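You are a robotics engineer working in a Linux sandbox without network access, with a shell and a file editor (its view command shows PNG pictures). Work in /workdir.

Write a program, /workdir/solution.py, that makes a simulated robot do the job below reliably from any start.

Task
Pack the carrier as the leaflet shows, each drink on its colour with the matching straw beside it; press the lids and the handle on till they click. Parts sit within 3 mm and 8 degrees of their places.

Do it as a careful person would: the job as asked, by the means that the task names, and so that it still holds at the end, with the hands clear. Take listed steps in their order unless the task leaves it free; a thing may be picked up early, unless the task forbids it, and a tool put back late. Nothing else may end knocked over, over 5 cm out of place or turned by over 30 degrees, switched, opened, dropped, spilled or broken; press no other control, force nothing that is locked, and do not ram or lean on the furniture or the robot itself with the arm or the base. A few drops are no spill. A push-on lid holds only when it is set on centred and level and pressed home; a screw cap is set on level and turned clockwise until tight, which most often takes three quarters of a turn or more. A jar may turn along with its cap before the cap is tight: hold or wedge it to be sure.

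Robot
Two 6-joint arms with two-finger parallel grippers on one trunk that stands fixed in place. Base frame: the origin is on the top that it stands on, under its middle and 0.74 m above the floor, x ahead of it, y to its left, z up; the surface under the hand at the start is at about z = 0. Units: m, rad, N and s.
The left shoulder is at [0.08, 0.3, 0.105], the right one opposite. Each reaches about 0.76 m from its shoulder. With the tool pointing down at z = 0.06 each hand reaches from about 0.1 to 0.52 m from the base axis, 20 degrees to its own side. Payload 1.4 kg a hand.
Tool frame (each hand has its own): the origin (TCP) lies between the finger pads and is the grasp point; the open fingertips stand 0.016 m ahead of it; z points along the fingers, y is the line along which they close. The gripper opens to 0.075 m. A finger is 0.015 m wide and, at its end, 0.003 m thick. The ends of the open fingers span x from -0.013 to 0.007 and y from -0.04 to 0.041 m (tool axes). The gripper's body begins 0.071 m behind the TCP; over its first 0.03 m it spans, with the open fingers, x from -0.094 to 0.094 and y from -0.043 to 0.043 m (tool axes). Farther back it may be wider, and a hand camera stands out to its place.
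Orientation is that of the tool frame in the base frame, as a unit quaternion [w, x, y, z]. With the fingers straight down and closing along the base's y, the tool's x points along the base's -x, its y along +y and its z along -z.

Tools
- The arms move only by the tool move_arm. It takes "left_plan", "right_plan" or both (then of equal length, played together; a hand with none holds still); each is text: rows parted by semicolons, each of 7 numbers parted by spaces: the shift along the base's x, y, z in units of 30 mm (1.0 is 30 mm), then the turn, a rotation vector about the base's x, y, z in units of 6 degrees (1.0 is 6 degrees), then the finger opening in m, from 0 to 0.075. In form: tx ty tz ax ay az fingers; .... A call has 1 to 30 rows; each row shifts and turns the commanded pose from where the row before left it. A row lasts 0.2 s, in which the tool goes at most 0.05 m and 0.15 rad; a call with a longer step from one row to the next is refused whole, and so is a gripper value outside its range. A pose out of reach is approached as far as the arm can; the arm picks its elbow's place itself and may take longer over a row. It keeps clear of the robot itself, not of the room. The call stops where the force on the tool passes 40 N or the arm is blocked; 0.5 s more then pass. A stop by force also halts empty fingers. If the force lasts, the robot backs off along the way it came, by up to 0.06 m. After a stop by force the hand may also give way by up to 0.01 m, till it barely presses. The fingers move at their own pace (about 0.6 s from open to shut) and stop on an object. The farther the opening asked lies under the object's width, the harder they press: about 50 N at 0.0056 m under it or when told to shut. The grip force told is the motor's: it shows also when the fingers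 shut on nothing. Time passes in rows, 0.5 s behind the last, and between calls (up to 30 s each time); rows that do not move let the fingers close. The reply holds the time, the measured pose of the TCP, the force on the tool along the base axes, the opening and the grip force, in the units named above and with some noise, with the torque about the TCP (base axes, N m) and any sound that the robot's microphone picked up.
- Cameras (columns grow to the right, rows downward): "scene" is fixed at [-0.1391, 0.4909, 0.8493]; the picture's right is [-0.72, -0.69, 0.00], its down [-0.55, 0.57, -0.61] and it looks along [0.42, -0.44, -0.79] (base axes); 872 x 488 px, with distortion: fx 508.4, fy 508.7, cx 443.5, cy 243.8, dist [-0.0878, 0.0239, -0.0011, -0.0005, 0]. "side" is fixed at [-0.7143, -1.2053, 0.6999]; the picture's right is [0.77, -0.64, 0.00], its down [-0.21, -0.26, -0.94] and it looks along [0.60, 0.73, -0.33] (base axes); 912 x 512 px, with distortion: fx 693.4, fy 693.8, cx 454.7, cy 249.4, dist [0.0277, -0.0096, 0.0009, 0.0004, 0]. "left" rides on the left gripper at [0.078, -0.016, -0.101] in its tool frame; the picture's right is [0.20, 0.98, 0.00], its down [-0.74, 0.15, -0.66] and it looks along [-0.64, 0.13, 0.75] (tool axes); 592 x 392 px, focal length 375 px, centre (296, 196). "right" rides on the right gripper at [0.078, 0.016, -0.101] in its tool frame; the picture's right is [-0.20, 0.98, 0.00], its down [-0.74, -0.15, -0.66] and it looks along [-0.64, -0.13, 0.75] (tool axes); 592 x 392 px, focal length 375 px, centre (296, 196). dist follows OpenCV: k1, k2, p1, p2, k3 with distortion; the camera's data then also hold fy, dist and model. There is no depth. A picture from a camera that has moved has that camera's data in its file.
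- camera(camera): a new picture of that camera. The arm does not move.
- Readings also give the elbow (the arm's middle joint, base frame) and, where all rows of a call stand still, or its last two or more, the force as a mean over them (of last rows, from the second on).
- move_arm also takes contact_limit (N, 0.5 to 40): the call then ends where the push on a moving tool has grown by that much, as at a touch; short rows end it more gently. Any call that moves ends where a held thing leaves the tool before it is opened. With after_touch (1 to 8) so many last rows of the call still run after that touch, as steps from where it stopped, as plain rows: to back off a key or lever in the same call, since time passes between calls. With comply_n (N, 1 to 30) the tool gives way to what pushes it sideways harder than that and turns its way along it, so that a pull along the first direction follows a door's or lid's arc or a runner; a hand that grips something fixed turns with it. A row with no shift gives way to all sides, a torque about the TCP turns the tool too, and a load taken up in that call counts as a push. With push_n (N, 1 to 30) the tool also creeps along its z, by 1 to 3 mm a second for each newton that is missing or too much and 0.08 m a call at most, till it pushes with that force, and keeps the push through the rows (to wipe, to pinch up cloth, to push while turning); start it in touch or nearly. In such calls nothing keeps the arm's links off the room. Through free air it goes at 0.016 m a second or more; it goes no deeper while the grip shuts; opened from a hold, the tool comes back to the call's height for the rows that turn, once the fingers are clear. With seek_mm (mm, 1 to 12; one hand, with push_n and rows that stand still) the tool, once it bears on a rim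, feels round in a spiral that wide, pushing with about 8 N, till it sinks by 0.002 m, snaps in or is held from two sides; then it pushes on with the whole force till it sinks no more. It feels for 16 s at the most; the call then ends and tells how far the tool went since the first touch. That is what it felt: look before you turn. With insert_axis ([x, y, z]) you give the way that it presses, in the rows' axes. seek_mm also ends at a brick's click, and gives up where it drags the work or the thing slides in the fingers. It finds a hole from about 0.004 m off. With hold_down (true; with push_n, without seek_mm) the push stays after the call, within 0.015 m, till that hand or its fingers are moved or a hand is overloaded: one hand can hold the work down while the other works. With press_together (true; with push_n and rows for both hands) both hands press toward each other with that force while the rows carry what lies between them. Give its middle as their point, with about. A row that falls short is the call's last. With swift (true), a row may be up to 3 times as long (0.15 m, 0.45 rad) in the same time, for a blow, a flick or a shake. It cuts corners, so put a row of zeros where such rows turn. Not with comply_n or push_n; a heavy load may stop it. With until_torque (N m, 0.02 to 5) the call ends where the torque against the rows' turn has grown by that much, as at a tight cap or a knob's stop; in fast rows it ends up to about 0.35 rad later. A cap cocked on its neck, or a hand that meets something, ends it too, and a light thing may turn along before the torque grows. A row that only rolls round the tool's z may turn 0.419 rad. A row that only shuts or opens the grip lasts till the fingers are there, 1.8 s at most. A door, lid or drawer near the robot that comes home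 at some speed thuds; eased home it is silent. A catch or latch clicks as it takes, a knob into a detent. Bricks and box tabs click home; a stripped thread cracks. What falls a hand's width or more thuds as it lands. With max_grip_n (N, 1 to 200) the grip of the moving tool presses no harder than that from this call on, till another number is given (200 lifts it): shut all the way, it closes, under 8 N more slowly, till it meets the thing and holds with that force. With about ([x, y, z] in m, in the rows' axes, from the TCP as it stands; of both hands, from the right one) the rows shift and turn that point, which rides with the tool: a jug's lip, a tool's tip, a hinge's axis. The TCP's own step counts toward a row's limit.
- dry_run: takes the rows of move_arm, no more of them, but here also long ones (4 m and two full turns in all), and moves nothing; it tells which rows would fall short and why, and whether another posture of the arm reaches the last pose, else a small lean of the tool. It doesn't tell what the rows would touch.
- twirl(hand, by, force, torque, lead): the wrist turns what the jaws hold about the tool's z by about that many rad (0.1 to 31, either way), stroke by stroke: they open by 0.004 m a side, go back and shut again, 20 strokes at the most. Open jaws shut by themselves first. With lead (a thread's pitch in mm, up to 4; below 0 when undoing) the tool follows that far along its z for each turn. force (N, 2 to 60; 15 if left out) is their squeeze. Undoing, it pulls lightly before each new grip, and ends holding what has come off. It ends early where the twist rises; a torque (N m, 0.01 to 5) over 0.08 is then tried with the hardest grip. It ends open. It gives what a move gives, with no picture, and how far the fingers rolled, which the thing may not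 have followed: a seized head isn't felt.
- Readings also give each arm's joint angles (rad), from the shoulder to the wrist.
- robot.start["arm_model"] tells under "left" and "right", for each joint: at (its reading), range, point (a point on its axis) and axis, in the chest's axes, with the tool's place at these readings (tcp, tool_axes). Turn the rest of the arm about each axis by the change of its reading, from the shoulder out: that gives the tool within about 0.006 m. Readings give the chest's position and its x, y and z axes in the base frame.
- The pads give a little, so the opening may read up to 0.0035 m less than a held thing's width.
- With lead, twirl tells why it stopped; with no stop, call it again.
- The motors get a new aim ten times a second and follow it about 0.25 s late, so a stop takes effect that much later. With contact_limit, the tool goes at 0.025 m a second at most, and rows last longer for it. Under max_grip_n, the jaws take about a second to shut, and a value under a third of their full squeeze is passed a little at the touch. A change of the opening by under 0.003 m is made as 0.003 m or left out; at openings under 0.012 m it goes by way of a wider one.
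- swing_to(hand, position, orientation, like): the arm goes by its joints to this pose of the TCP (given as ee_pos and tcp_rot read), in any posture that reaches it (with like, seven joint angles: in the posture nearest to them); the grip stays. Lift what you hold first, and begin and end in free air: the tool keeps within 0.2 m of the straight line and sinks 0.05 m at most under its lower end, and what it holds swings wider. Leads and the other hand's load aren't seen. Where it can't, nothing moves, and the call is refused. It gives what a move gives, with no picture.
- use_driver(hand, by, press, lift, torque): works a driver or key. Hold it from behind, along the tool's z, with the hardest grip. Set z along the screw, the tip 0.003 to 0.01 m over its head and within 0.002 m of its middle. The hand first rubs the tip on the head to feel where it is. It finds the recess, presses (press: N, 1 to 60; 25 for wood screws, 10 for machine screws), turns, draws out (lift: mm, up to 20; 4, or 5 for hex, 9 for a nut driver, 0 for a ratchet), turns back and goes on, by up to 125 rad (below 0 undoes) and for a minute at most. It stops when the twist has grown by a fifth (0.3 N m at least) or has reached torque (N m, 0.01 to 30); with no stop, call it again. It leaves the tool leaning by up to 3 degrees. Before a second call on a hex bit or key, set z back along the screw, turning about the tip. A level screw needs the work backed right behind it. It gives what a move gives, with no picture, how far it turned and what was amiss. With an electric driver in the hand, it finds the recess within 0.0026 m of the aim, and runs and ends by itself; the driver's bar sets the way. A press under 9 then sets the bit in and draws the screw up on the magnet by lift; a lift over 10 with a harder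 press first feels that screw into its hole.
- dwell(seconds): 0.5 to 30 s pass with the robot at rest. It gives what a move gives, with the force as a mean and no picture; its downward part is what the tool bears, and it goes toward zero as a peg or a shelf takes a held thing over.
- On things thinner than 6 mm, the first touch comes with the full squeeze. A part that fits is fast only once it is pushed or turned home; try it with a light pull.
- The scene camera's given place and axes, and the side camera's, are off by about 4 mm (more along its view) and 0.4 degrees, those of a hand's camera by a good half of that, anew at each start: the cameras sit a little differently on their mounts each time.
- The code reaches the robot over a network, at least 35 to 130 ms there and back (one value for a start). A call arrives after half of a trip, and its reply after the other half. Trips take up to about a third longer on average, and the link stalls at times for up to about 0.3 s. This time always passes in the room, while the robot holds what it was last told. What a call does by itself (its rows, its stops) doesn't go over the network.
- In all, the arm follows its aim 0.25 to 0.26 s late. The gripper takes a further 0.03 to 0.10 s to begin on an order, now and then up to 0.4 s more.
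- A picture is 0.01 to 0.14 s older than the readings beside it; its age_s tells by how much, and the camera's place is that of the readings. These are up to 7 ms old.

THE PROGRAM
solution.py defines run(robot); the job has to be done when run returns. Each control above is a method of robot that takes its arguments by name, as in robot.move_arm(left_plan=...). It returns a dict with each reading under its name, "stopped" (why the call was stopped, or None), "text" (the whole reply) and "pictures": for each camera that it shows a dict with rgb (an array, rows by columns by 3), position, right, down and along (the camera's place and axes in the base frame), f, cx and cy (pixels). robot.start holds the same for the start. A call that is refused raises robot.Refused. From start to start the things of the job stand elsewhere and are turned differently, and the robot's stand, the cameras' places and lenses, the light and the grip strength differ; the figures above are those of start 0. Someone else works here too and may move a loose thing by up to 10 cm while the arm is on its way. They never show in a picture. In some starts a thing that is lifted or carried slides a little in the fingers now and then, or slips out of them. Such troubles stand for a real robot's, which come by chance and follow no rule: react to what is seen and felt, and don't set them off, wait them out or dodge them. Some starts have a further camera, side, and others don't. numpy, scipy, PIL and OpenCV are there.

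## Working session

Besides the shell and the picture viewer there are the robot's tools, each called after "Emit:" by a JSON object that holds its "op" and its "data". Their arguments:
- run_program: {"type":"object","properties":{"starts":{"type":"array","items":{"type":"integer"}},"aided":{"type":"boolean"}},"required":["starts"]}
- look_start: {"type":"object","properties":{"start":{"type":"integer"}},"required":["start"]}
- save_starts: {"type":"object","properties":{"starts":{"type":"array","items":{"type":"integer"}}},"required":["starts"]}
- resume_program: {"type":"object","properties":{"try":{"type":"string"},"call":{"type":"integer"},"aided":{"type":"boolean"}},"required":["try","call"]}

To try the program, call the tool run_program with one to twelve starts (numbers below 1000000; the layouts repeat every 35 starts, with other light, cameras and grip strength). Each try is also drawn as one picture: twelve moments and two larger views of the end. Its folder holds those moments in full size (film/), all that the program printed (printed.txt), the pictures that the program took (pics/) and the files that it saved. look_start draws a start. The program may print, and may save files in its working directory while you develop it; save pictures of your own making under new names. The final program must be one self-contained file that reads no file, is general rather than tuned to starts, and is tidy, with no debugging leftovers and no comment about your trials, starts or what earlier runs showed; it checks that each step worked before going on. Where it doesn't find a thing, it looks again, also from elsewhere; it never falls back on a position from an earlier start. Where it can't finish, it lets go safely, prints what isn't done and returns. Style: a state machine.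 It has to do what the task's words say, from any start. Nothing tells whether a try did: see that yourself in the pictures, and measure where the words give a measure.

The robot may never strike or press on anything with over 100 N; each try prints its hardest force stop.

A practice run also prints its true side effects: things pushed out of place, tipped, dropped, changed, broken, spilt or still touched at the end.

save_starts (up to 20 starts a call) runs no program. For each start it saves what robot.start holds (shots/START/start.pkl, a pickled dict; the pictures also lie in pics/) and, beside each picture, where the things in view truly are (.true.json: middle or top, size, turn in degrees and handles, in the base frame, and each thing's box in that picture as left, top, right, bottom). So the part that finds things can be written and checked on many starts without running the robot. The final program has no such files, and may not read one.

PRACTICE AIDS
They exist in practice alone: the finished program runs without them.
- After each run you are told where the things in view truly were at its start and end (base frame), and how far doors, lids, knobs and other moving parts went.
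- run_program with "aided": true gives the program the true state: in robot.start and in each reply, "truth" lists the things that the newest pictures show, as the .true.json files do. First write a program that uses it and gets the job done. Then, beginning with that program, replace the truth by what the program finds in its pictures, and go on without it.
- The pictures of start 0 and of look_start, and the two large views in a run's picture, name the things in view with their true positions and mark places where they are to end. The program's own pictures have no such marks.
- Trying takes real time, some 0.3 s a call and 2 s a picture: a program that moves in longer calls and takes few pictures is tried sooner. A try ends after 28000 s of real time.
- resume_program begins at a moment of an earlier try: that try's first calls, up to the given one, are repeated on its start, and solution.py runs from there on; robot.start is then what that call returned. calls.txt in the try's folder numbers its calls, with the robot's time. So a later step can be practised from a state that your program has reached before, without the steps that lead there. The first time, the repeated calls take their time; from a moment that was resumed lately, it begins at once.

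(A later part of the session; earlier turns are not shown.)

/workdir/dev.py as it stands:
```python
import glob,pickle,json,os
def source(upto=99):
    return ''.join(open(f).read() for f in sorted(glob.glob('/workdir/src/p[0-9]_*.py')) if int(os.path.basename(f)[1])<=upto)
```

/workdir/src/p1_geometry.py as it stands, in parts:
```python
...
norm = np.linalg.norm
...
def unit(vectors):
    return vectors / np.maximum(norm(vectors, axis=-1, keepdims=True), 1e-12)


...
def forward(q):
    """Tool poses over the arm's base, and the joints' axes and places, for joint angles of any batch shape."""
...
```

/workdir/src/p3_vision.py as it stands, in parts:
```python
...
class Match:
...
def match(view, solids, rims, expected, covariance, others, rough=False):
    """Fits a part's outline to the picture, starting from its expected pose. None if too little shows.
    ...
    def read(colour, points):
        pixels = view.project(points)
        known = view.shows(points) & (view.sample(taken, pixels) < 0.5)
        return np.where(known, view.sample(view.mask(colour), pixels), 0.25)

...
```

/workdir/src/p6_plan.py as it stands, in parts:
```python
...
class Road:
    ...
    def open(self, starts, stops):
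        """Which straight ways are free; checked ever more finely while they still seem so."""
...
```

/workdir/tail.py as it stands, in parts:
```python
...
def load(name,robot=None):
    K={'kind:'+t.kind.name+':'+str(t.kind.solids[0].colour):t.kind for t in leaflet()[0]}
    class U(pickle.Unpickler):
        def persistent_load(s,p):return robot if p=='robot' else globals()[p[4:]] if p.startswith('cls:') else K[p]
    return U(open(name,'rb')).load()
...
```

```bash
cd /workdir && cat > an60.py <<'E'
from rp import *
import re
np.set_printoptions(precision=3,suppress=True,linewidth=220)
bad=[];allq=[]
for r in sorted(glob.glob('runs/0*/calls.pkl')):
    run=r.split('/')[1]
    try:C=pickle.load(open(r,'rb'));L=open(f'runs/{run}/log.txt').read().split('\n')
    except Exception:continue
    if int(run[:3])<13:continue
    ns=set()
    for i,l in enumerate(L):
        if "robot's body" in l:
            for m in L[i+1:i+4]:
                k=re.match(r'[A-Z_]+ call (\d+)',m)
                if k:ns.add(int(k[1]));break
    for c in C:
        if c['n'] in ns:bad.append((run,c['n'],c['side'],c['q'],c['op']))
        else:allq.append((run,c['n'],c['side'],c['aim'],c['op']))
pickle.dump((bad,allq),open('body.pkl','wb'))
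for b in bad:
    if not(b[0]=='021_start60' and b[1]>263):
        T=forward(b[3])[0];print(*b,'tcp',T[:3,3]+[.06,.3 if b[2]=='left' else -.3,.105],'z',T[:3,2],'rad %.3f'%norm(T[:2,3]))
Q=np.array([a[3] for a in allq]);T=forward(Q)[0];R=norm(T[:,:2,3],axis=1);Z=T[:,2,3]+.105
sel=np.nonzero((R<.215)&(Z<.12))[0]
seen=set()
for i in sel[np.argsort(R[sel]+Z[sel])]:
    if allq[i][0] in seen:continue
    seen.add(allq[i][0]);print('ok',*allq[i],'rad %.3f z %.3f'%(R[i],Z[i]),T[i,:3,2])
E
OMP_NUM_THREADS=1 timeout 500 python an60.py | head -60
```

```text
017_start33 207 right [ 0.005 -0.564  2.374  0.939  0.007  0.03 ] 0.0587 tcp [ 0.243 -0.297  0.09 ] z [ 0.383  0.009 -0.924] rad 0.183
017_start33 215 right [ 0.008 -0.541  2.393  0.909  0.006  0.03 ] 0.0587 tcp [ 0.245 -0.296  0.082] z [ 0.372  0.009 -0.928] rad 0.185
017_start33 223 right [ 0.016 -0.541  2.393  0.915  0.002  0.028] 0.0587 tcp [ 0.243 -0.296  0.081] z [ 0.366  0.007 -0.931] rad 0.183
020_start0 543 left [-0.614 -0.906  2.635  0.645  0.209 -0.281] 0.038 tcp [0.236 0.204 0.087] z [ 0.675 -0.221 -0.704] rad 0.201
020_start0 549 left [-0.709 -1.024  2.538  0.853  0.277 -0.347] 0.038 tcp [0.211 0.211 0.117] z [ 0.689 -0.23  -0.687] rad 0.175
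020_start0 555 left [-0.702 -1.071  2.574  0.799  0.276 -0.349] 0.038 tcp [0.216 0.208 0.118] z [ 0.723 -0.254 -0.643] rad 0.181
020_start0 561 left [-0.691 -1.06   2.59   0.813  0.281 -0.387] 0.038 tcp [0.214 0.212 0.109] z [ 0.707 -0.225 -0.67 ] rad 0.177
020_start0 590 left [-0.126 -0.774  2.601  0.565 -0.236  0.133] 0.038 tcp [0.271 0.24  0.086] z [ 0.628 -0.315 -0.712] rad 0.220
020_start0 594 left [-0.117 -0.816  2.602  0.561 -0.262  0.161] 0.048 tcp [0.272 0.238 0.095] z [ 0.654 -0.338 -0.677] rad 0.221
020_start0 598 left [-0.106 -0.833  2.592  0.572 -0.272  0.166] 0.058 tcp [0.272 0.24  0.101] z [ 0.665 -0.341 -0.664] rad 0.221
020_start0 602 left [-0.088 -0.87   2.559  0.608 -0.282  0.187] 0.068 tcp [0.272 0.243 0.117] z [ 0.691 -0.34  -0.638] rad 0.220
020_start0 606 left [-0.072 -0.89   2.544  0.626 -0.293  0.199] 0.075 tcp [0.271 0.245 0.124] z [ 0.704 -0.341 -0.623] rad 0.218
021_start60 259 right [ 0.055 -0.384  2.422  0.841 -0.018  0.023] 0.059 tcp [ 0.247 -0.292  0.05 ] z [ 0.261 -0.003 -0.965] rad 0.187
021_start60 261 right [ 0.055 -0.384  2.422  0.84  -0.018  0.023] 0.059 tcp [ 0.247 -0.292  0.05 ] z [ 0.261 -0.003 -0.965] rad 0.187
021_start60 263 right [ 0.055 -0.384  2.422  0.84  -0.018  0.023] 0.059 tcp [ 0.247 -0.292  0.05 ] z [ 0.261 -0.003 -0.965] rad 0.187
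ok 019_start47 265 left [-0.312 -0.376  2.35   1.111  0.067 -0.139] 0.0398 rad 0.142 z 0.067 [ 0.075  0.046 -0.996]
ok 019_start35 53 left [-0.12  -0.614  2.46   1.025  0.211 -0.575] 0.0716 rad 0.150 z 0.069 [ 0.285  0.176 -0.942]
ok 020_start0 74 left [-0.126 -0.601  2.457  1.022  0.216 -0.583] 0.0515 rad 0.151 z 0.069 [ 0.28   0.18  -0.943]
ok 014_start1 263 right [-0.103 -0.44   2.596  0.617  0.287 -0.574] 0.0587 rad 0.199 z 0.021 [ 0.373  0.246 -0.895]
ok 014_start29 262 right [ 0.003 -0.257  2.44   0.743  0.019  0.026] 0.0586 rad 0.196 z 0.025 [ 0.214  0.02  -0.977]
ok 017_start30 204 right [ 0.038 -0.298  2.463  0.721 -0.019  0.012] 0.0588 rad 0.197 z 0.026 [ 0.253 -0.009 -0.967]
ok 017_start26 197 right [ 0.058 -0.254  2.433  0.741 -0.032 -0.011] 0.0588 rad 0.199 z 0.026 [ 0.221 -0.02  -0.975]
ok 021_start50 210 right [ 0.017 -0.201  2.401  0.755 -0.028  0.061] 0.0398 rad 0.202 z 0.024 [ 0.186 -0.024 -0.982]
ok 019_start36 241 right [-0.1   -0.437  2.59   0.603  0.291 -0.56 ] 0.0587 rad 0.203 z 0.023 [ 0.387  0.249 -0.888]
ok 019_start44 247 right [ 0.274 -0.357  2.52   0.647 -0.083  0.297] 0.0589 rad 0.203 z 0.024 [ 0.334  0.008 -0.943]
ok 019_start41 240 right [-0.178 -0.234  2.421  0.741  0.016 -0.243] 0.0588 rad 0.203 z 0.025 [ 0.211 -0.022 -0.977]
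ok 015_start15 204 right [ 0.03  -0.208  2.403  0.75  -0.009  0.079] 0.0399 rad 0.203 z 0.025 [ 0.196 -0.003 -0.981]
ok 020_start6 260 right [ 0.246 -0.37   2.524  0.645 -0.106  0.151] 0.0592 rad 0.202 z 0.026 [ 0.351 -0.021 -0.936]
ok 017_start33 234 right [ 0.011 -0.25   2.431  0.725 -0.002  0.016] 0.0398 rad 0.203 z 0.026 [ 0.234  0.001 -0.972]
ok 015_start17 123 left [ 0.128 -0.613  2.449  1.017  0.256 -0.648] 0.0517 rad 0.156 z 0.073 [ 0.24   0.286 -0.928]
ok 019_start43 315 right [ 0.047 -0.282  2.452  0.705 -0.032  0.041] 0.04 rad 0.203 z 0.026 [ 0.264 -0.019 -0.964]
ok 015_start12 271 left [-0.296 -0.268  2.264  1.107  0.037 -0.104] 0.0398 rad 0.164 z 0.071 [ 0.048  0.024 -0.999]
ok 020_start9 371 right [ 0.278 -0.361  2.524  0.611 -0.077  0.288] 0.059 rad 0.211 z 0.025 [ 0.366  0.024 -0.93 ]
ok 017_start32 262 left [-0.563 -0.303  2.279  1.108  0.175 -0.342] 0.0398 rad 0.163 z 0.073 [ 0.14   0.117 -0.983]
ok 020_start4 398 right [ 0.292 -0.348  2.51   0.625 -0.102  0.248] 0.0594 rad 0.211 z 0.026 [ 0.361  0.002 -0.932]
ok 017_start34 513 left [ 1.246  0.105  2.455  1.405 -0.683 -0.588] 0.0229 rad 0.142 z 0.095 [ 0.416 -0.741 -0.527]
ok 014_start4 248 right [ 0.261 -0.22   2.406  0.717  0.01  -0.015] 0.0588 rad 0.211 z 0.026 [ 0.226  0.07  -0.972]
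ok 019_start39 228 right [ 0.266 -0.222  2.409  0.712  0.008 -0.007] 0.0588 rad 0.212 z 0.026 [ 0.23   0.071 -0.971]
ok 021_start54 210 right [ 0.292 -0.372  2.526  0.608 -0.098  0.253] 0.0399 rad 0.211 z 0.027 [ 0.381  0.013 -0.924]
ok 017_start27 167 right [ 0.177 -0.43   2.542  0.628 -0.02   0.249] 0.0399 rad 0.206 z 0.032 [ 0.389  0.05  -0.92 ]
ok 015_start19 204 right [ 0.294 -0.371  2.523  0.612 -0.105  0.259] 0.0398 rad 0.211 z 0.027 [ 0.381  0.006 -0.925]
ok 015_start9 248 right [ 0.28  -0.379  2.526  0.61  -0.08   0.298] 0.0587 rad 0.212 z 0.028 [ 0.382  0.026 -0.924]
ok 015_start11 391 left [ 1.207 -0.042  2.464  1.382 -0.793 -0.156] 0.0229 rad 0.140 z 0.104 [ 0.512 -0.657 -0.553]
ok 021_start51 277 left [-0.084 -0.166  2.21   1.088 -0.09   0.102] 0.0398 rad 0.181 z 0.067 [ 0.002 -0.09  -0.996]
ok 021_start60 256 right [ 0.025 -0.404  2.404  0.849 -0.011 -0.021] 0.059 rad 0.191 z 0.058 [ 0.288 -0.004 -0.958]
ok 021_start56 292 left [-0.116 -0.255  2.247  1.06  -0.049  0.09 ] 0.0399 rad 0.179 z 0.072 [ 0.083 -0.059 -0.995]
ok 019_start46 426 left [ 1.183 -0.044  2.474  1.389 -0.694 -0.888] 0.0228 rad 0.154 z 0.100 [ 0.41  -0.688 -0.599]
ok 021_start59 292 left [-0.596 -0.148  2.193  1.075  0.025 -0.17 ] 0.04 rad 0.188 z 0.066 [ 0.032  0.008 -0.999]
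ok 019_start38 346 left [-0.786 -0.348  2.497  0.937  0.253  1.83 ] 0.0268 rad 0.209 z 0.046 [ 0.215  0.139 -0.967]
ok 017_start24 239 left [-0.611 -0.154  2.193  1.079  0.037 -0.187] 0.0397 rad 0.188 z 0.067 [ 0.04   0.016 -0.999]
ok 017_start31 242 left [-0.589 -0.194  2.214  1.062 -0.001 -0.052] 0.04 rad 0.187 z 0.069 [ 0.05  -0.034 -0.998]
ok 015_start16 281 left [-0.132 -0.152  2.185  1.095  0.091 -0.39 ] 0.0398 rad 0.188 z 0.069 [ 0.024  0.088 -0.996]
ok 015_start20 247 left [-0.618 -0.169  2.196  1.056  0.086 -0.236] 0.0398 rad 0.193 z 0.069 [ 0.098  0.036 -0.995]
ok 021_start55 245 left [-0.609 -0.166  2.191  1.044  0.016 -0.004] 0.0398 rad 0.196 z 0.069 [ 0.069 -0.028 -0.997]
ok 014_start7 250 left [-0.086 -0.172  2.16   1.115  0.094 -0.463] 0.0398 rad 0.193 z 0.078 [ 0.046  0.09  -0.995]
ok 019_start42 262 left [-0.063 -0.197  2.171  1.108  0.078 -0.417] 0.0398 rad 0.192 z 0.080 [ 0.065  0.074 -0.995]
ok 019_start45 238 left [-0.055 -0.126  2.151  1.059  0.064 -0.217] 0.0396 rad 0.204 z 0.071 [ 0.061  0.06  -0.996]
ok 015_start18 220 left [-0.044 -0.147  2.17   1.015  0.033 -0.094] 0.0398 rad 0.209 z 0.069 [ 0.104  0.029 -0.994]
ok 019_start40 427 left [-0.427 -0.862  2.542  0.804  0.356 -0.399] 0.0107 rad 0.186 z 0.098 [ 0.665  0.081 -0.742]
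```

```bash
cd /workdir && sed -n 488,530p runs/017_start33/log.txt | grep -v "^     " | cut -c1-240; ls runs/021_start60/film
```

```text
  look 57 left 0.4s part lid 3 seen 1 true [375.  -1.  97.] tilt 0 yaw -35.0 err-vs-host [ 0.1  0.2 -0.4] | off [0.2 0.2 0. ] tilt 0.1 doubt [0.5 0.4 0.3] missing [] unknown 0
SURVEY call 202 t 320 lid of the pink drink left lean 22 grip (0, 0, 28)  op 51.7
CHOOSE call 202 t 320 lid of the pink drink left lean 22 grip (0, 0, 28)  op 51.7
APPROACH call 202 t 320 lid of the blue drink right lean 22 grip (0, 0, 28)  op 51.7
   TEXT None ["right hand out of reach, approached as far as the arm can: row 2 (row 2: the arm would meet the robot's body; short by 0.004 m and 0.017 rad)"]
SETBACK the right arm fell short
RECOVER call 207 t 333 lid of the blue drink right lean 22 grip (0, 0, 28)  op 58.7
SURVEY call 210 t 338 lid of the blue drink right lean 22 grip (0, 0, 28)  op 68.6
CHOOSE call 210 t 338 lid of the blue drink right lean 22 grip (0, 0, 28)  op 68.6
APPROACH call 210 t 338 lid of the blue drink right lean 22 grip (0, 0, 28)  op 68.6
  look 58 right 0.4s part lid 1 seen 1 true [ 265. -295.   14.] tilt 0 yaw -90.0 err-vs-host [ 2.2 -0.4 -0.8] missing [] unknown 0
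   TEXT None ["right hand out of reach, approached as far as the arm can: row 2 (row 2: the arm would meet the robot's body; short by 0.004 m and 0.0 rad)"]
SETBACK the right arm fell short
RECOVER call 215 t 343 lid of the blue drink right lean 22 grip (0, 0, 28)  op 58.7
SURVEY call 218 t 348 lid of the blue drink right lean 22 grip (0, 0, 28)  op 68.6
CHOOSE call 218 t 348 lid of the blue drink right lean 22 grip (0, 0, 28)  op 68.6
APPROACH call 218 t 348 lid of the blue drink right lean 22 grip (0, 0, 28)  op 68.6
  look 59 right 0.4s part lid 1 seen 1 true [ 265. -295.   14.] tilt 0 yaw -90.0 err-vs-host [ 2.1 -0.4 -0.8] missing [] unknown 0
   TEXT None ["right hand out of reach, approached as far as the arm can: row 2 (row 2: the arm would meet the robot's body; short by 0.003 m and 0.017 rad)"]
SETBACK the right arm fell short
RECOVER call 223 t 353 lid of the blue drink right lean 22 grip (0, 0, 28)  op 58.7
SURVEY call 226 t 359 lid of the blue drink right lean 22 grip (0, 0, 28)  op 68.6
CHOOSE call 226 t 359 lid of the blue drink right lean 22 grip (0, 0, 28)  op 68.6
APPROACH call 226 t 359 lid of the green drink right lean 15 grip (0, 0, 28)  op 68.6
00_0s.png
01_32s.png
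02_54s.png
03_79s.png
04_102s.png
05_128s.png
06_153s.png
07_192s.png
08_243s.png
09_304s.png
10_360s.png
11_437s.png
```

```bash
cd /workdir && cat > an61.py <<'E'
from rp import *
np.set_printoptions(precision=3,suppress=True,linewidth=220)
bad,allq=pickle.load(open('body.pkl','rb'))
Q=np.array([a[3] for a in allq]);S=np.array([a[2] for a in allq]);R=np.array([a[0] for a in allq])
for b in bad[:13]:
    print('BAD',*b)
    d=norm((Q-b[3])[:,1:],axis=1)+9*(R==b[0])
    for i in np.argsort(d)[:4]:print('     ',*allq[i],'%.3f'%d[i])
r=pickle.load(open('shots/0/start.pkl','rb'));print(r['arm_model']['right']); print([k for k in r])
E
OMP_NUM_THREADS=1 timeout 500 python an61.py | cut -c1-1500
```

```text
BAD 017_start33 207 right [ 0.005 -0.564  2.374  0.939  0.007  0.03 ] 0.0587
      017_start34 568 left [-0.851 -0.571  2.289  0.862 -0.044  0.014] 0.0229 0.126
      017_start34 566 left [-0.851 -0.571  2.289  0.862 -0.044  0.014] 0.011 0.126
      021_start60 254 right [ 0.032 -0.45   2.313  0.984 -0.034 -0.005] 0.059 0.147
      017_start30 198 right [ 0.046 -0.44   2.298  0.973 -0.036  0.038] 0.0588 0.156
BAD 017_start33 215 right [ 0.008 -0.541  2.393  0.909  0.006  0.03 ] 0.0587
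      017_start34 568 left [-0.851 -0.571  2.289  0.862 -0.044  0.014] 0.0229 0.129
      017_start34 566 left [-0.851 -0.571  2.289  0.862 -0.044  0.014] 0.011 0.129
      021_start60 254 right [ 0.032 -0.45   2.313  0.984 -0.034 -0.005] 0.059 0.152
      021_start54 58 left [ 0.309 -0.4    2.326  0.902 -0.008  0.04 ] 0.0714 0.158
BAD 017_start33 223 right [ 0.016 -0.541  2.393  0.915  0.002  0.028] 0.0587
      017_start34 568 left [-0.851 -0.571  2.289  0.862 -0.044  0.014] 0.0229 0.130
      017_start34 566 left [-0.851 -0.571  2.289  0.862 -0.044  0.014] 0.011 0.130
      021_start60 254 right [ 0.032 -0.45   2.313  0.984 -0.034 -0.005] 0.059 0.148
      017_start30 198 right [ 0.046 -0.44   2.298  0.973 -0.036  0.038] 0.0588 0.155
BAD 020_start0 543 left [-0.614 -0.906  2.635  0.645  0.209 -0.281] 0.038
      019_start40 429 left [-0.427 -0.862  2.542  0.804  0.356 -0.399] 0.0229 0.267
      019_start40 427 left [-0.427 -0.862  2.542  0.804  0.356 -0.399] 0.0107 0.267
      017_start28 517 left [ 0.048 -0.828  2.449  0.463  0.214 -0.187] 0.0108 0.288
      017_start28 516 left [ 0.048 -0.84   2.449  0.458  0.214 -0.183] 0.0108 0.289
BAD 020_start0 549 left [-0.709 -1.024  2.538  0.853  0.277 -0.347] 0.038
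      019_start40 429 left [-0.427 -0.862  2.542  0.804  0.356 -0.399] 0.0229 0.194
      019_start40 427 left [-0.427 -0.862  2.542  0.804  0.356 -0.399] 0.0107 0.194
      019_start40 425 left [-0.359 -0.85   2.372  0.926  0.28  -0.317] 0.0107 0.253
      019_start40 423 left [-0.355 -0.845  2.372  0.926  0.28  -0.343] 0.0107 0.254
BAD 020_start0 555 left [-0.702 -1.071  2.574  0.799  0.276 -0.349] 0.038
      019_start40 427 left [-0.427 -0.862  2.542  0.804  0.356 -0.399] 0.0107 0.231
      019_start40 429 left [-0.427 -0.862  2.542  0.804  0.356 -0.399] 0.0229 0.231
      019_start40 425 left [-0.359 -0.85   2.372  0.926  0.28  -0.317] 0.0107 0.327
      019_start40 423 left [-0.355 -0.845  2.372  0.926  0.28  -0.343] 0.0107 0.328
BAD 020_start0 561 left [-0.691 -1.06   2.59   0.813  0.281 -0.387] 0.038
      019_start40 429 left [-0.427 -0.862  2.542  0.804  0.356 -0.399] 0.0229 0.217
      019_start40 427 left [-0.427 -0.862  2.542  0.804  0.356 -0.399] 0.0107 0.217
      019_start40 423 left [-0.355 -0.845  2.372  0.926  0.28  -0.343] 0.0107 0.329
      019_start40 425 left [-0.359 -0.85   2.372  0.926  0.28  -0.317] 0.0107 0.330
BAD 020_start0 590 left [-0.126 -0.774  2.601  0.565 -0.236  0.133] 0.038
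      017_start26 163 right [ 0.506 -0.531  2.537  0.632 -0.137  0.139] 0.0588 0.278
      017_start26 161 right [ 0.525 -0.628  2.469  0.785 -0.164  0.156] 0.0588 0.304
      017_start26 168 right [ 0.498 -0.483  2.48   0.614 -0.128  0.123] 0.0398 0.336
      017_start28 452 left [ 0.235 -0.675  2.291  0.628 -0.138  0.117] 0.0108 0.346
BAD 020_start0 594 left [-0.117 -0.816  2.602  0.561 -0.262  0.161] 0.048
      017_start26 163 right [ 0.506 -0.531  2.537  0.632 -0.137  0.139] 0.0588 0.326
      017_start26 161 right [ 0.525 -0.628  2.469  0.785 -0.164  0.156] 0.0588 0.336
      017_start28 452 left [ 0.235 -0.675  2.291  0.628 -0.138  0.117] 0.0108 0.372
      017_start28 467 left [ 0.224 -0.697  2.29   0.618 -0.118  0.1  ] 0.0108 0.373
BAD 020_start0 598 left [-0.106 -0.833  2.592  0.572 -0.272  0.166] 0.058
      017_start26 161 right [ 0.525 -0.628  2.469  0.785 -0.164  0.156] 0.0588 0.338
      017_start26 163 right [ 0.506 -0.531  2.537  0.632 -0.137  0.139] 0.0588 0.341
      017_start28 452 left [ 0.235 -0.675  2.291  0.628 -0.138  0.117] 0.0108 0.373
      017_start28 467 left [ 0.224 -0.697  2.29   0.618 -0.118  0.1  ] 0.0108 0.374
BAD 020_start0 602 left [-0.088 -0.87   2.559  0.608 -0.282  0.187] 0.068
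      017_start26 161 right [ 0.525 -0.628  2.469  0.785 -0.164  0.156] 0.0588 0.336
      017_start28 452 left [ 0.235 -0.675  2.291  0.628 -0.138  0.117] 0.0108 0.369
      017_start28 467 left [ 0.224 -0.697  2.29   0.618 -0.118  0.1  ] 0.0108 0.371
      017_start28 476 left [ 0.228 -0.685  2.294  0.652 -0.136  0.087] 0.0108 0.371
BAD 020_start0 606 left [-0.072 -0.89   2.544  0.626 -0.293  0.199] 0.075
      017_start26 161 right [ 0.525 -0.628  2.469  0.785 -0.164  0.156] 0.0588 0.344
      017_start28 452 left [ 0.235 -0.675  2.291  0.628 -0.138  0.117] 0.0108 0.375
      017_start28 476 left [ 0.228 -0.685  2.294  0.652 -0.136  0.087] 0.0108 0.378
      017_start28 467 left [ 0.224 -0.697  2.29   0.618 -0.118  0.1  ] 0.0108 0.378
BAD 021_start60 259 right [ 0.055 -0.384  2.422  0.841 -0.018  0.023] 0.059
      017_start30 200 right [ 0.044 -0.375  2.386  0.837 -0.019  0.019] 0.0588 0.037
      019_start43 308 right [ 0.04  -0.361  2.377  0.853 -0.034  0.031] 0.0588 0.056
      017_start30 206 right [ 0.038 -0.348  2.35   0.836 -0.019  0.012] 0.0399 0.082
      014_start29 258 right [ 0.008 -0.338  2.367  0.853  0.021  0.021] 0.0586 0.083
{'at': [0.00559, 0.44262, 0.0, 1.28125, 1.42471, 1.5612, 0.01239], 'range': [[-2.58309, 3.01942], [-1.53589, 2.05949], [0.0, 0.0], [0.03491, 3.05433], [-1.53589, 1.53589], [0.03491, 3.10669], [-2.05949, 2.05949]], 'point': [[0.06, -0.3, -0.0409], [0.08, -0.2999, 0.0], [0.08, -0.2999, 0.0], [0.193, -0.2992, 0.2386], [0.4443, -0.2978, 0.2606], [0.4833, -0.2976, 0.1863], [0.4436, -0.2975, 0.1513]], 'axis': [[0.0, 0.0, 1.0], [-0.0056, 1.0, 0.0], [0.0, 0.0, 0.0], [-0.0056, 1.0, 0.0], [-0.0056, 1.0, 0.0], [-1.0, -0.0056, 0.0068], [-0.0069, 0.0096, -0.9999]], 'slides': [False, False, False, False, False, False, False], 'tcp': [0.3987, -0.296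, 0.0206], 'tool_axes': [[-1.0, 0.0068, 0.0069], [0.0069, 0.9999, 0.0095], [-0.0069, 0.0096, -0.9999]]}
['stopped', 'text', 'time', 'left_ee_pos', 'left_tcp_rot', 'left_wrist_force', 'left_wrist_torque', 'left_opening', 'left_gripper_force', 'left_joint angles', 'left_elbow', 'right_ee_pos', 'right_tcp_rot', 'right_wrist_force', 'right_wrist_torque', 'right_opening', 'right_gripper_force', 'right_joint angles', 'right_elbow', 'chest position', 'chest axes', 'pictures', 'arm_model']
```

View /workdir/start0/pics/000_side.png

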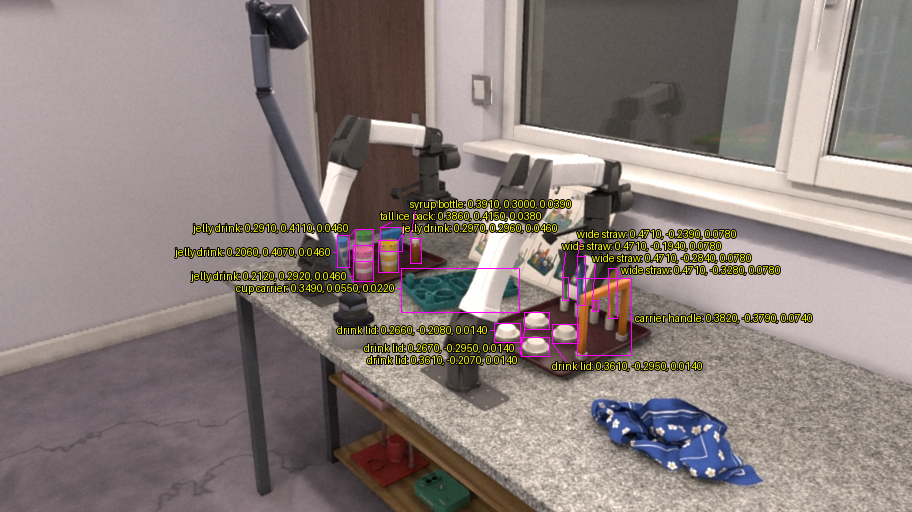

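```bash
cd /workdir && cat > an62.py <<'E'
from rp import *
np.set_printoptions(precision=3,suppress=True,linewidth=220)
bad,allq=pickle.load(open('body.pkl','rb'))
def feat(q,side):
    T,ax,pl=forward(q);cam=(T@[0.078,-0.016 if side=='left' else 0.016,-0.104,1])[...,:3]
    sh,el=pl[...,1,:],pl[...,2,:];u=unit(el-sh);s=((cam-sh)*u).sum(-1)
    d=cam-sh-s[...,None]*u;side_=(d*ax[...,1,:]).sum(-1);perp=(d*np.cross(ax[...,1,:],u)).sum(-1)
    return np.stack([s,perp,side_,norm(cam[...,:2],axis=-1),cam[...,2],norm(cam-sh-s.clip(0,.264)[...,None]*u,axis=-1)],-1)*1000
print('along perp side rad z dist')
for b in bad[:13]:print('BAD',*b[:4],feat(b[3],b[2]).round())
F=np.array([feat(a[3],a[2]) if a[3][2]>1.9 else np.full(6,999.) for a in allq])
seen={}
for i in np.argsort(F[:,5])[:400]:
    if seen.setdefault(allq[i][0],0)<1:print('ok ',*allq[i][:4],F[i].round())
    seen[allq[i][0]]+=1
E
OMP_NUM_THREADS=1 timeout 500 python an62.py | head -50
```

```text
along perp side rad z dist
BAD 017_start33 207 right [ 0.005 -0.564  2.374  0.939  0.007  0.03 ] [16. 70. 20. 74. 51. 73.]
BAD 017_start33 215 right [ 0.008 -0.541  2.393  0.909  0.006  0.03 ] [10. 69. 20. 77. 44. 72.]
BAD 017_start33 223 right [ 0.016 -0.541  2.393  0.915  0.002  0.028] [11. 68. 20. 75. 45. 71.]
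BAD 020_start0 543 left [-0.614 -0.906  2.635  0.645  0.209 -0.281] [-49.  40. -35.  90.   1.  72.]
BAD 020_start0 549 left [-0.709 -1.024  2.538  0.853  0.277 -0.347] [-21.  46. -37.  72.  28.  63.]
BAD 020_start0 555 left [-0.702 -1.071  2.574  0.799  0.276 -0.349] [-31.  42. -38.  77.  22.  64.]
BAD 020_start0 561 left [-0.691 -1.06   2.59   0.813  0.281 -0.387] [-31.  37. -41.  77.  17.  64.]
BAD 020_start0 590 left [-0.126 -0.774  2.601  0.565 -0.236  0.133] [-47.  51. -14.  90.   2.  71.]
BAD 020_start0 594 left [-0.117 -0.816  2.602  0.561 -0.262  0.161] [-48.  51. -13.  91.   5.  71.]
BAD 020_start0 598 left [-0.106 -0.833  2.592  0.572 -0.272  0.166] [-46.  53. -13.  91.   8.  71.]
BAD 020_start0 602 left [-0.088 -0.87   2.559  0.608 -0.282  0.187] [-40.  59. -11.  89.  19.  72.]
BAD 020_start0 606 left [-0.072 -0.89   2.544  0.626 -0.293  0.199] [-37.  61. -10.  88.  24.  72.]
BAD 021_start60 259 right [ 0.055 -0.384  2.422  0.841 -0.018  0.023] [-2. 69. 18. 87. 24. 72.]
ok  020_start0 550 left [-0.706 -1.027  2.532  0.85   0.277 -0.342] [-21.  48. -37.  73.  30.  64.]
ok  017_start33 454 left [ 0.209 -0.054  2.215  1.448 -0.946  0.462] [ 99.  60. -27.  79. 102.  66.]
ok  019_start47 265 left [-0.312 -0.376  2.35   1.111  0.067 -0.139] [ 40.  60. -28.  68.  60.  67.]
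ok  017_start30 62 left [ 0.364 -0.612  2.459  0.918  0.211 -0.311] [ -4.  59. -38.  80.  30.  70.]
ok  019_start40 429 left [-0.427 -0.862  2.542  0.804  0.356 -0.399] [-34.  52. -36.  88.  18.  72.]
ok  017_start26 161 right [ 0.525 -0.628  2.469  0.785 -0.164  0.156] [-17.  66.  24.  87.  25.  73.]
ok  021_start60 256 right [ 0.025 -0.404  2.404  0.849 -0.011 -0.021] [ 1. 72. 13. 87. 29. 74.]
ok  014_start1 257 right [-0.214 -0.601  2.453  0.919  0.346 -0.665] [-13.  64. -38.  88.  26.  75.]
ok  015_start17 174 right [-0.058 -0.41   2.397  0.837  0.004 -0.08 ] [ 0. 75.  6. 89. 30. 75.]
ok  017_start34 332 left [-0.552 -0.441  2.335  0.981 -0.128  0.299] [22. 75. 13. 79. 52. 76.]
ok  021_start55 430 left [-0.58  -0.989  2.485  0.917  0.566 -0.558] [-32.  62. -33.  87.  34.  77.]
ok  019_start36 239 right [-0.153 -0.522  2.524  0.771  0.31  -0.611] [-33.  60. -35.  95.   1.  77.]
ok  017_start27 59 left [-0.191 -0.439  2.358  0.989  0.02  -0.155] [ 23.  72. -33.  83.  51.  79.]
ok  020_start6 256 right [ 0.264 -0.446  2.457  0.767 -0.115  0.169] [-18.  73.  29.  98.  15.  80.]
ok  017_start31 307 left [-0.539 -0.386  2.3    0.996 -0.07   0.232] [29. 81.  8. 84. 57. 81.]
ok  014_start29 262 right [ 0.003 -0.257  2.44   0.743  0.019  0.026] [-15.  77.  20. 100.   5.  81.]
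ok  019_start43 308 right [ 0.04  -0.361  2.377  0.853 -0.034  0.031] [ 3. 80. 18. 95. 31. 82.]
ok  015_start12 488 left [ 0.721  0.046  2.135  1.353 -0.845  0.556] [ 77.  82. -13. 106.  74.  83.]
ok  021_start54 440 left [ 0.449  0.091  2.363  1.352 -1.006  0.041] [116.  59. -59. 106. 110.  83.]
ok  019_start41 241 right [-0.178 -0.234  2.421  0.741  0.016 -0.243] [-15.  82. -13. 104.   5.  84.]
ok  019_start35 183 right [-0.099 -0.49   2.464  0.801  0.28  -0.592] [-24.  73. -35. 102.  13.  84.]
ok  019_start38 506 left [-0.299 -0.794  2.413  0.967  0.313 -0.447] [ -4.  71. -45.  86.  48.  84.]
ok  019_start46 315 left [-0.562 -0.441  2.324  0.995 -0.11   0.429] [23. 79. 29. 87. 55. 85.]
ok  015_start11 391 left [ 1.207 -0.042  2.464  1.382 -0.793 -0.156] [116.  50. -69.  95. 118.  85.]
ok  021_start56 292 left [-0.116 -0.255  2.247  1.06  -0.049  0.09 ] [43. 85. -8. 92. 64. 85.]
ok  015_start19 56 left [ 0.311 -0.393  2.319  0.902 -0.028  0.049] [ 15.  87. -12.  95.  48.  88.]
ok  015_start13 387 left [ 0.246 -0.18   2.062  1.425 -0.864  0.557] [ 95.  87. -14.  90. 109.  88.]
ok  021_start50 476 left [ 0.029  0.051  2.266  1.249 -0.937  0.111] [ 96.  72. -52. 110.  93.  89.]
ok  019_start39 35 left [ 0.227 -0.319  2.292  0.964  0.02  -0.022] [ 25.  87. -17.  96.  51.  89.]
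ok  019_start42 406 left [ 0.202 -0.195  2.148  1.378 -0.89   0.22 ] [114.  79. -41.  86. 127.  89.]
ok  015_start20 411 left [-0.471 -0.884  2.385  0.98   0.451 -0.511] [ -9.  80. -39.  87.  56.  89.]
ok  020_start4 36 left [ 0.229 -0.318  2.29   0.965 -0.001 -0.021] [ 26.  88. -19.  97.  52.  90.]
ok  014_start4 35 left [ 0.232 -0.31   2.291  0.96   0.002 -0.019] [ 25.  88. -18.  98.  51.  90.]
ok  021_start51 277 left [-0.084 -0.166  2.21   1.088 -0.09   0.102] [ 51.  90.  -9. 100.  65.  90.]
ok  017_start28 562 left [ 1.152 -1.032  2.683  0.602 -1.292  0.73 ] [-71.  39. -41. 109.  -3.  91.]
ok  017_start23 462 left [ 0.066 -0.623  2.375  0.767 -0.073  0.083] [ -7.  90. -10.  98.  47.  91.]
```

```bash
cd /workdir && sed -n 80,376p src/p5_belief.py; cat ed.py
```

```text
        self.slots = {arm: np.arange(30) + 30 * k for k, arm in enumerate(arms)}
        for k, thing in enumerate(things):
            thing.slot = np.arange(6) + 30 * len(arms) + 6 * k
        self.state, deviations = np.c_[np.tile(ARM_PRIOR, len(arms)), np.zeros((2, 6 * len(things)))]
        self.covariance = np.diag(deviations ** 2)
        self.last_joints = {arm: arm.q for arm in arms}
        self.carrier_views = dict.fromkeys(arms, 0)
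        self.finger_views = dict.fromkeys(arms, 0)
        self.empty_stands = []
        self.looks = 0
        self.heed = []      # parts that are checked for small shifts in every picture

    def part(self, arm, group):
        return self.state[self.slots[arm][group]]

    def joint_error(self, arm, q):
        return self.part(arm, OFFSET) + self.part(arm, WOBBLE) + self.part(arm, SAG) * weight_torque(q)

    def joints(self, arm):
        """The arm's true joint angles."""
        return arm.q + self.joint_error(arm, arm.q) + BACKLASH * np.tanh((arm.aim - arm.q) / 0.004)

    def readings(self, arm, q):
        """What the arm reads at true joint angles."""
        return q - self.joint_error(arm, q - self.joint_error(arm, q))

    def base(self, arm):
        return pose(arm.base) @ step(self.part(arm, BASE))

    def where(self, node):
        """The pose of the table (None), an arm's tool, a seat or a part."""
        if isinstance(node, Seat):
            return self.where(node.host) @ node.local
        if isinstance(node, Arm):
            return self.base(node) @ forward(self.joints(node))[0]
        return np.eye(4) if node is None else self.where(node.parent) @ node.local @ step(self.state[node.slot])

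    def camera(self, arm):
        return self.where(arm) @ arm.mount @ step(self.part(arm, MOUNT))

    def rates(self, node):
        """The twist, in the table's frame, that each number of the state gives a node."""
        if isinstance(node, Thing):
            result = self.rates(node.parent)
            result[:, node.slot] = step_rates(self.where(node.parent) @ node.local, self.state[node.slot])
            return result
        result = np.zeros((6, len(self.state)))
        if node is not None:
            _, axes, places = forward(self.joints(node))
            screws = adjoint(self.base(node)) @ np.c_[np.cross(places, axes), axes].T
            result[:, self.slots[node][:24]] = np.c_[screws, screws * weight_torque(node.q), screws, step_rates(pose(node.base), self.part(node, BASE))]
        return result

    def relative(self, arm, node):
        """A node's pose in an arm's camera, and how the state moves it there."""
        where, camera = self.where(node), self.camera(arm)
        rates = self.rates(node) - self.rates(arm)
        rates[:, self.slots[arm][MOUNT]] -= step_rates(self.where(arm) @ arm.mount, self.part(arm, MOUNT))
        return inverse(camera) @ where, adjoint(inverse(where)) @ rates

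    def doubt(self, thing, other):
        """Standard deviations of a part's pose relative to another node, in the part's own frame."""
        rates = adjoint(inverse(self.where(thing))) @ (self.rates(thing) - self.rates(other))
        return np.sqrt(np.diag(rates @ self.covariance @ rates.T).clip(0))

    def put(self, thing, parent, local, covariance):
        thing.parent, thing.local, thing.missing = parent, local, False
        self.state[thing.slot] = self.covariance[thing.slot] = self.covariance[:, thing.slot] = 0
        self.loosen(thing, covariance)

    def loosen(self, thing, covariance):
        self.covariance[np.ix_(thing.slot, thing.slot)] += covariance

    def take(self, thing, arm, grip):
        """Makes a part ride on a tool whose pads have just centred it and turned it square."""
        local = inverse(self.where(arm)) @ self.where(thing)
        across = unit(local[1, :3] * ([1, 1, 0] if thing.kind.round and not grip.axis[2] else grip.axis ** 2))
        point = apply(local, np.multiply([grip.point], MM))[0]
        local = pose(point * [1, 0, 1]) @ pose(turn=np.cross(local[:3, :3] @ across, Y_AXIS)) @ pose(-point) @ local
        to_part = adjoint(inverse(local))
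        self.put(thing, arm, local, to_part @ spread((1.0, 0.4, 1.0), (0.6, 1.2, 0.6)) @ to_part.T)

    def lose(self, thing):
        """Notes that a part has fallen, somewhere under where it was."""
        self.put(thing, None, pose(self.where(thing)[:3, 3] * [1, 1, 0]), spread(30, 0))
        thing.missing = thing.dropped = True

    def leave_stand(self, thing):
        if thing.home is None:
            thing.home = Seat(None, self.where(thing), thing.kind.depth if thing.in_stand else FLAT_DEPTH)
        self.empty_stands += [(solid, self.where(thing)) for solid in thing.kind.stand * thing.in_stand]
        thing.in_stand = False

    def feel_rim(self, thing, seat):
        """Takes in that a held part which didn't go in bears on its seat's rim, and may have turned in the fingers."""
        to_part = adjoint(inverse(thing.local))
        self.loosen(thing, to_part @ spread(0, (0, 1.0, 0)) @ to_part.T)
        rates = (adjoint(inverse(self.where(thing))) @ (self.rates(thing) - self.rates(seat.host)))[2]
        miss = seat.depth - self.offset(thing, seat)[1]
        if abs(miss) < 3.5 * MM:
            gain = self.covariance @ rates / (rates @ self.covariance @ rates + (0.4 * MM) ** 2)
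            self.state += gain * miss
            self.covariance -= np.outer(gain, rates @ self.covariance)

    def give(self, thing, seat):
        """Leaves a part that has been let go in a seat."""
        turn = inverse(self.where(seat)) @ self.where(thing)
        self.put(thing, seat.host, seat.local @ about(UP, np.pi * (turn[0, 0] < 0)), self.seat_play(thing) * (1 if seat.host else 9))

    @staticmethod
    def seat_play(thing):
        return spread((0.7, 0.7, 0.3), (0.4, 0.4, 0 if thing.kind.round else 0.5))

    def offset(self, thing, seat):
        """How a part lies off a seat: sideways, upward and tilted."""
        here, there = self.where(thing), self.where(seat)
        shift = here[:3, 3] - there[:3, 3]
        return norm(shift[:2]), shift[2], np.arccos(min(1, here[:3, 2] @ there[:3, 2]))

    def lies(self, thing):
        return self.where(thing)[2, 2] < 0.7

    def known(self):
        return [thing for thing in self.things if thing.local is not None]

    def bodies(self, without=(), eye=None):
        """Everything that can hide something, as (solid, pose)."""
        result = list(self.empty_stands)
        for thing in self.known():
            if thing not in without and not (thing.missing and thing.parent is None):
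                where = self.where(thing)
                result += [(solid, where) for solid in thing.solids]
        for arm in self.arms:
            if arm not in without:
                tool = self.where(arm)
                result += [(solid, tool @ where) for solid, where in hand_bodies(arm.side, arm.opening)[:5 if arm is eye else None]]
                if arm is not eye:
                    result += [(BALL, where) for where in self.base(arm) @ pose(link_spheres(self.joints(arm)))]
        return result

    def slacks(self, thing):
        """The ways in which a part may have been shifted unnoticed: a covariance, and the support under which it is tried."""
        if isinstance(thing.parent, Arm):
            to_part, upward = adjoint(inverse(thing.local)), np.r_[self.where(thing)[2, :3], 0, 0, 0]
            sliding, turning = np.outer(upward, upward) * (12 * MM) ** 2, to_part @ spread((3.5, 0.7, 3.5), (1.5, 6, 1.5)) @ to_part.T
            return [(sliding + 0.06 * turning, np.inf), (turning, np.inf), (sliding + 6 * turning, 0.7)]
        if thing.parent is not None:
            slack = spread((2, 2, 4), (4, 4, 0 if thing.kind.round else 3))
            return [(slack, 0.7), (9 * slack, 0.6)]
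        tilt = 1.0 if thing.in_stand else 0.0
        turn = 2 if thing.kind is CARRIER else 0 if thing.kind.round and not self.lies(thing) else 6
        slack = table_spread(thing.local, (5, 5, 0), (tilt, tilt, turn))
        return [(slack, np.inf if thing in self.heed else 0.75), (9 * slack, 0.7)]

    def fit(self, view, arm, thing, bodies, slack=0):
        expected, rates = self.relative(arm, thing)
        covariance = rates @ self.covariance @ rates.T + PICTURE_NOISE + slack
        return match(view, thing.solids, thing.kind.rims, expected, covariance, bodies, rough=thing is not self.carrier)

    def evidence(self, arm, thing, found, slack):
        """The log likelihood of a match, but for a constant, if the part may have shifted by `slack`."""
        expected, rates = self.relative(arm, thing)
        covariance = rates @ self.covariance @ rates.T + slack
        pull = found.pull + found.information @ twist_of(inverse(expected) @ found.where)
        blend = np.eye(6) + found.information @ covariance
        return 0.5 * pull @ covariance @ np.linalg.solve(blend, pull) - 0.5 * np.linalg.slogdet(blend)[1]

    def absorb(self, arm, node, found):
        """Takes a match into the state."""
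        start = self.state.copy()
        for _ in range(3):
            expected, rates = self.relative(arm, node)
            pull = found.pull + found.information @ (twist_of(inverse(expected) @ found.where) + rates @ (self.state - start))
            gain = self.covariance @ rates.T @ inverse(np.eye(6) + found.information @ rates @ self.covariance @ rates.T)
            self.state = start + gain @ pull
        self.covariance -= gain @ found.information @ rates @ self.covariance
        self.covariance = (self.covariance + self.covariance.T) / 2

    def travel(self, arm):
        """Forgets the posture-bound joint errors as far as the arm has moved."""
        keep = np.exp(-np.abs(arm.q - self.last_joints[arm]).max() / 0.5 - 0.03)
        slots = self.slots[arm][WOBBLE]
        self.last_joints[arm] = arm.q
        self.state[slots] *= keep
        self.covariance[slots] *= keep
        self.covariance[:, slots] *= keep
        self.covariance[slots, slots] += (1 - keep ** 2) * ARM_PRIOR[1, WOBBLE] ** 2

    def sight_fingers(self, view, arm):
        expected, rates = self.relative(arm, arm)
        palm = [(PALMS[arm.side][0], expected)]
        found = match(view, OPEN_FINGERS.solids, {}, expected, rates @ self.covariance @ rates.T + PICTURE_NOISE, palm)
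        if found and found.support > 0.55:
            self.absorb(arm, arm, found)
            self.finger_views[arm] += 1

    def seen_from(self, arm, without):
        to_camera = inverse(self.camera(arm))
        return [(solid, to_camera @ where) for solid, where in self.bodies(without, arm)]

    def sees(self, arm, view, points):
        """Which points of the table's frame the picture just taken shows well."""
        points = apply(inverse(self.camera(arm)), points)
        return view.shows(points, 30) & (norm(points, axis=1) < 0.5) & ~hidden(points, self.seen_from(arm, self.things), 8 * MM)

    def sight(self, view, arm, thing):
        """Checks a known part against a picture."""
        anchor = apply(inverse(self.camera(arm)) @ self.where(thing), thing.kind.solids[0].skin)
        if not view.shows(anchor, -30).any() or anchor[:, 2].min() > 0.65:
            return
        bodies = self.seen_from(arm, [thing])
        found = unshifted = self.fit(view, arm, thing, bodies)
        if found is None:
            return
        checked, shift = thing in self.heed or thing.parent is None, 0
        for slack, tried_under in self.slacks(thing) * checked:
            shifted = found.support < tried_under and self.fit(view, arm, thing, bodies, slack)
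            if shifted and shifted.merit > 10 and shifted.support > max(0.78, unshifted.support - 0.02 if found is unshifted else found.support + 0.04):
                gain = self.evidence(arm, thing, shifted, slack) - self.evidence(arm, thing, shifted, 0)
                if gain > max(3, 9 - 40 * (shifted.support - unshifted.support)):
                    found, shift = shifted, slack
        self.loosen(thing, shift)
        if found.support > 0.68 if thing.found else convincing(view, thing.kind, found, bodies):
            self.absorb(arm, thing, found)
            self.count_sighting(arm, thing)
        elif checked and found.count > 40 and found.support < (0.75 if not thing.found else 0.45 if thing.parent else 0.55):
            covered = thing.parent is not None and any(other.parent is thing and not other.missing for other in self.things)
            thing.missing = not isinstance(thing.parent, Arm) and not covered

    def count_sighting(self, arm, thing):
        thing.sightings, thing.missing, thing.seen_at = thing.sightings + 1, False, self.looks
        self.carrier_views[arm] += thing is self.carrier

    def guesses(self, view, arm, thing, riders):
        """Where a picture suggests that a part is, as (parent, pose in it, covariance before the match, covariance after it)."""
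        for seat in thing.seats * (thing.home is not None):
            if seat.host.found and not any(other.parent is seat.host and seat in other.seats for other in self.things if other is not thing):
                yield seat.host, seat.local, 4 * self.seat_play(thing), 4 * self.seat_play(thing)
        taken = np.zeros(view.size[::-1], np.float32)
        for solid, where in self.seen_from(arm, riders + [self.carrier]):
            corners = apply(where, solid.corners)
            if corners[:, 2].min() > 0.01:
                cv2.fillConvexPoly(taken, cv2.convexHull(np.rint(view.project(corners)).astype(np.int32)), 1.0)
        loose = thing is not self.carrier
        tilt = 10 if thing.dropped else 2.2 if thing.kind.stand else 0.3 * loose
        turn = 6 if thing is self.carrier else 0 if thing.kind.round else 13
        height = (6 if thing.dropped else 2 if thing.sightings else 0.7) * loose
        for guess in likely_poses(view, self.camera(arm), thing.kind, pose(TRAY * MM * UP * loose), taken):
            yield None, guess, spread((14, 14, height), (tilt, tilt, turn)), spread((26, 26, height), (tilt, tilt, 2 * turn))
        if thing.dropped and thing.kind.topples:
            for guess in likely_poses(view, self.camera(arm), thing.kind, pose(TRAY * MM * UP) @ thing.kind.fallen, taken):
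                yield None, guess, table_spread(guess, (14, 14, 4), (4, 4, 8)), table_spread(guess, (26, 26, 6), (6, 6, 16))

    def search(self, view, arm, thing):
        """Looks all over a picture for a part whose place isn't known."""
        riders = [other for other in self.known() if other is thing or self.rides_on(other, thing)]
        bodies = self.seen_from(arm, riders)
        before = thing.parent, thing.local, thing.in_stand, thing.missing, self.state.copy(), self.covariance.copy()
        best, best_merit = None, 9
        for parent, local, narrow, wide in list(self.guesses(view, arm, thing, riders)):
            self.put(thing, parent, local, narrow)
            thing.in_stand = bool(thing.kind.stand) and thing.home is None and not self.lies(thing)
            found = self.fit(view, arm, thing, bodies)
            if found and found.merit > best_merit and convincing(view, thing.kind, found, bodies):
                best, best_merit = (parent, local, wide, found), found.merit
        if best:
            self.put(thing, *best[:3])
            self.absorb(arm, thing, best[3])
            thing.sightings = 0
            self.count_sighting(arm, thing)
        else:
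            thing.parent, thing.local, thing.in_stand, thing.missing, self.state, self.covariance = before

    def rides_on(self, thing, other):
        return isinstance(thing.parent, Thing) and (thing.parent is other or self.rides_on(thing.parent, other))

    def look(self, arm):
        """Takes a picture with an arm's camera and learns all it can from it."""
        view = View(arm.shoot())
        self.looks += 1
        self.travel(arm)
        if arm.opening > OPEN - 0.5 * MM and self.finger_views[arm] < 3:
            self.sight_fingers(view, arm)
        if self.carrier.local is not None:
            self.sight(view, arm, self.carrier)
        if self.carrier.local is None or self.carrier.missing:
            self.search(view, arm, self.carrier)
        if self.carrier_views[arm]:
            for thing in self.known():
                if thing is not self.carrier:
                    self.sight(view, arm, thing)
            for thing in self.things:
                if thing is not self.carrier and (thing.local is None or thing.missing):
                    self.search(view, arm, thing)
        return view


def sub(f,*pairs):
    import glob
    p=glob.glob(f'/workdir/src/{f}*')[0] if f[0]=='p' and f[1].isdigit() else '/workdir/'+f;s=open(p).read()
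    for a,b in zip(pairs[::2],pairs[1::2]):
        assert s.count(a)==1,(s.count(a),a[:80]);s=s.replace(a,b)
    open(p,'w').write(s)
def cut(f,start,end,new):
    import glob
    p=glob.glob(f'/workdir/src/{f}*')[0] if f[0]=='p' and f[1].isdigit() else '/workdir/'+f;s=open(p).read()
    assert s.count(start)==1,(s.count(start),start);i=s.index(start);j=len(s) if end is None else s.index(end,i+1);open(p,'w').write(s[:i]+new+s[j:])
```

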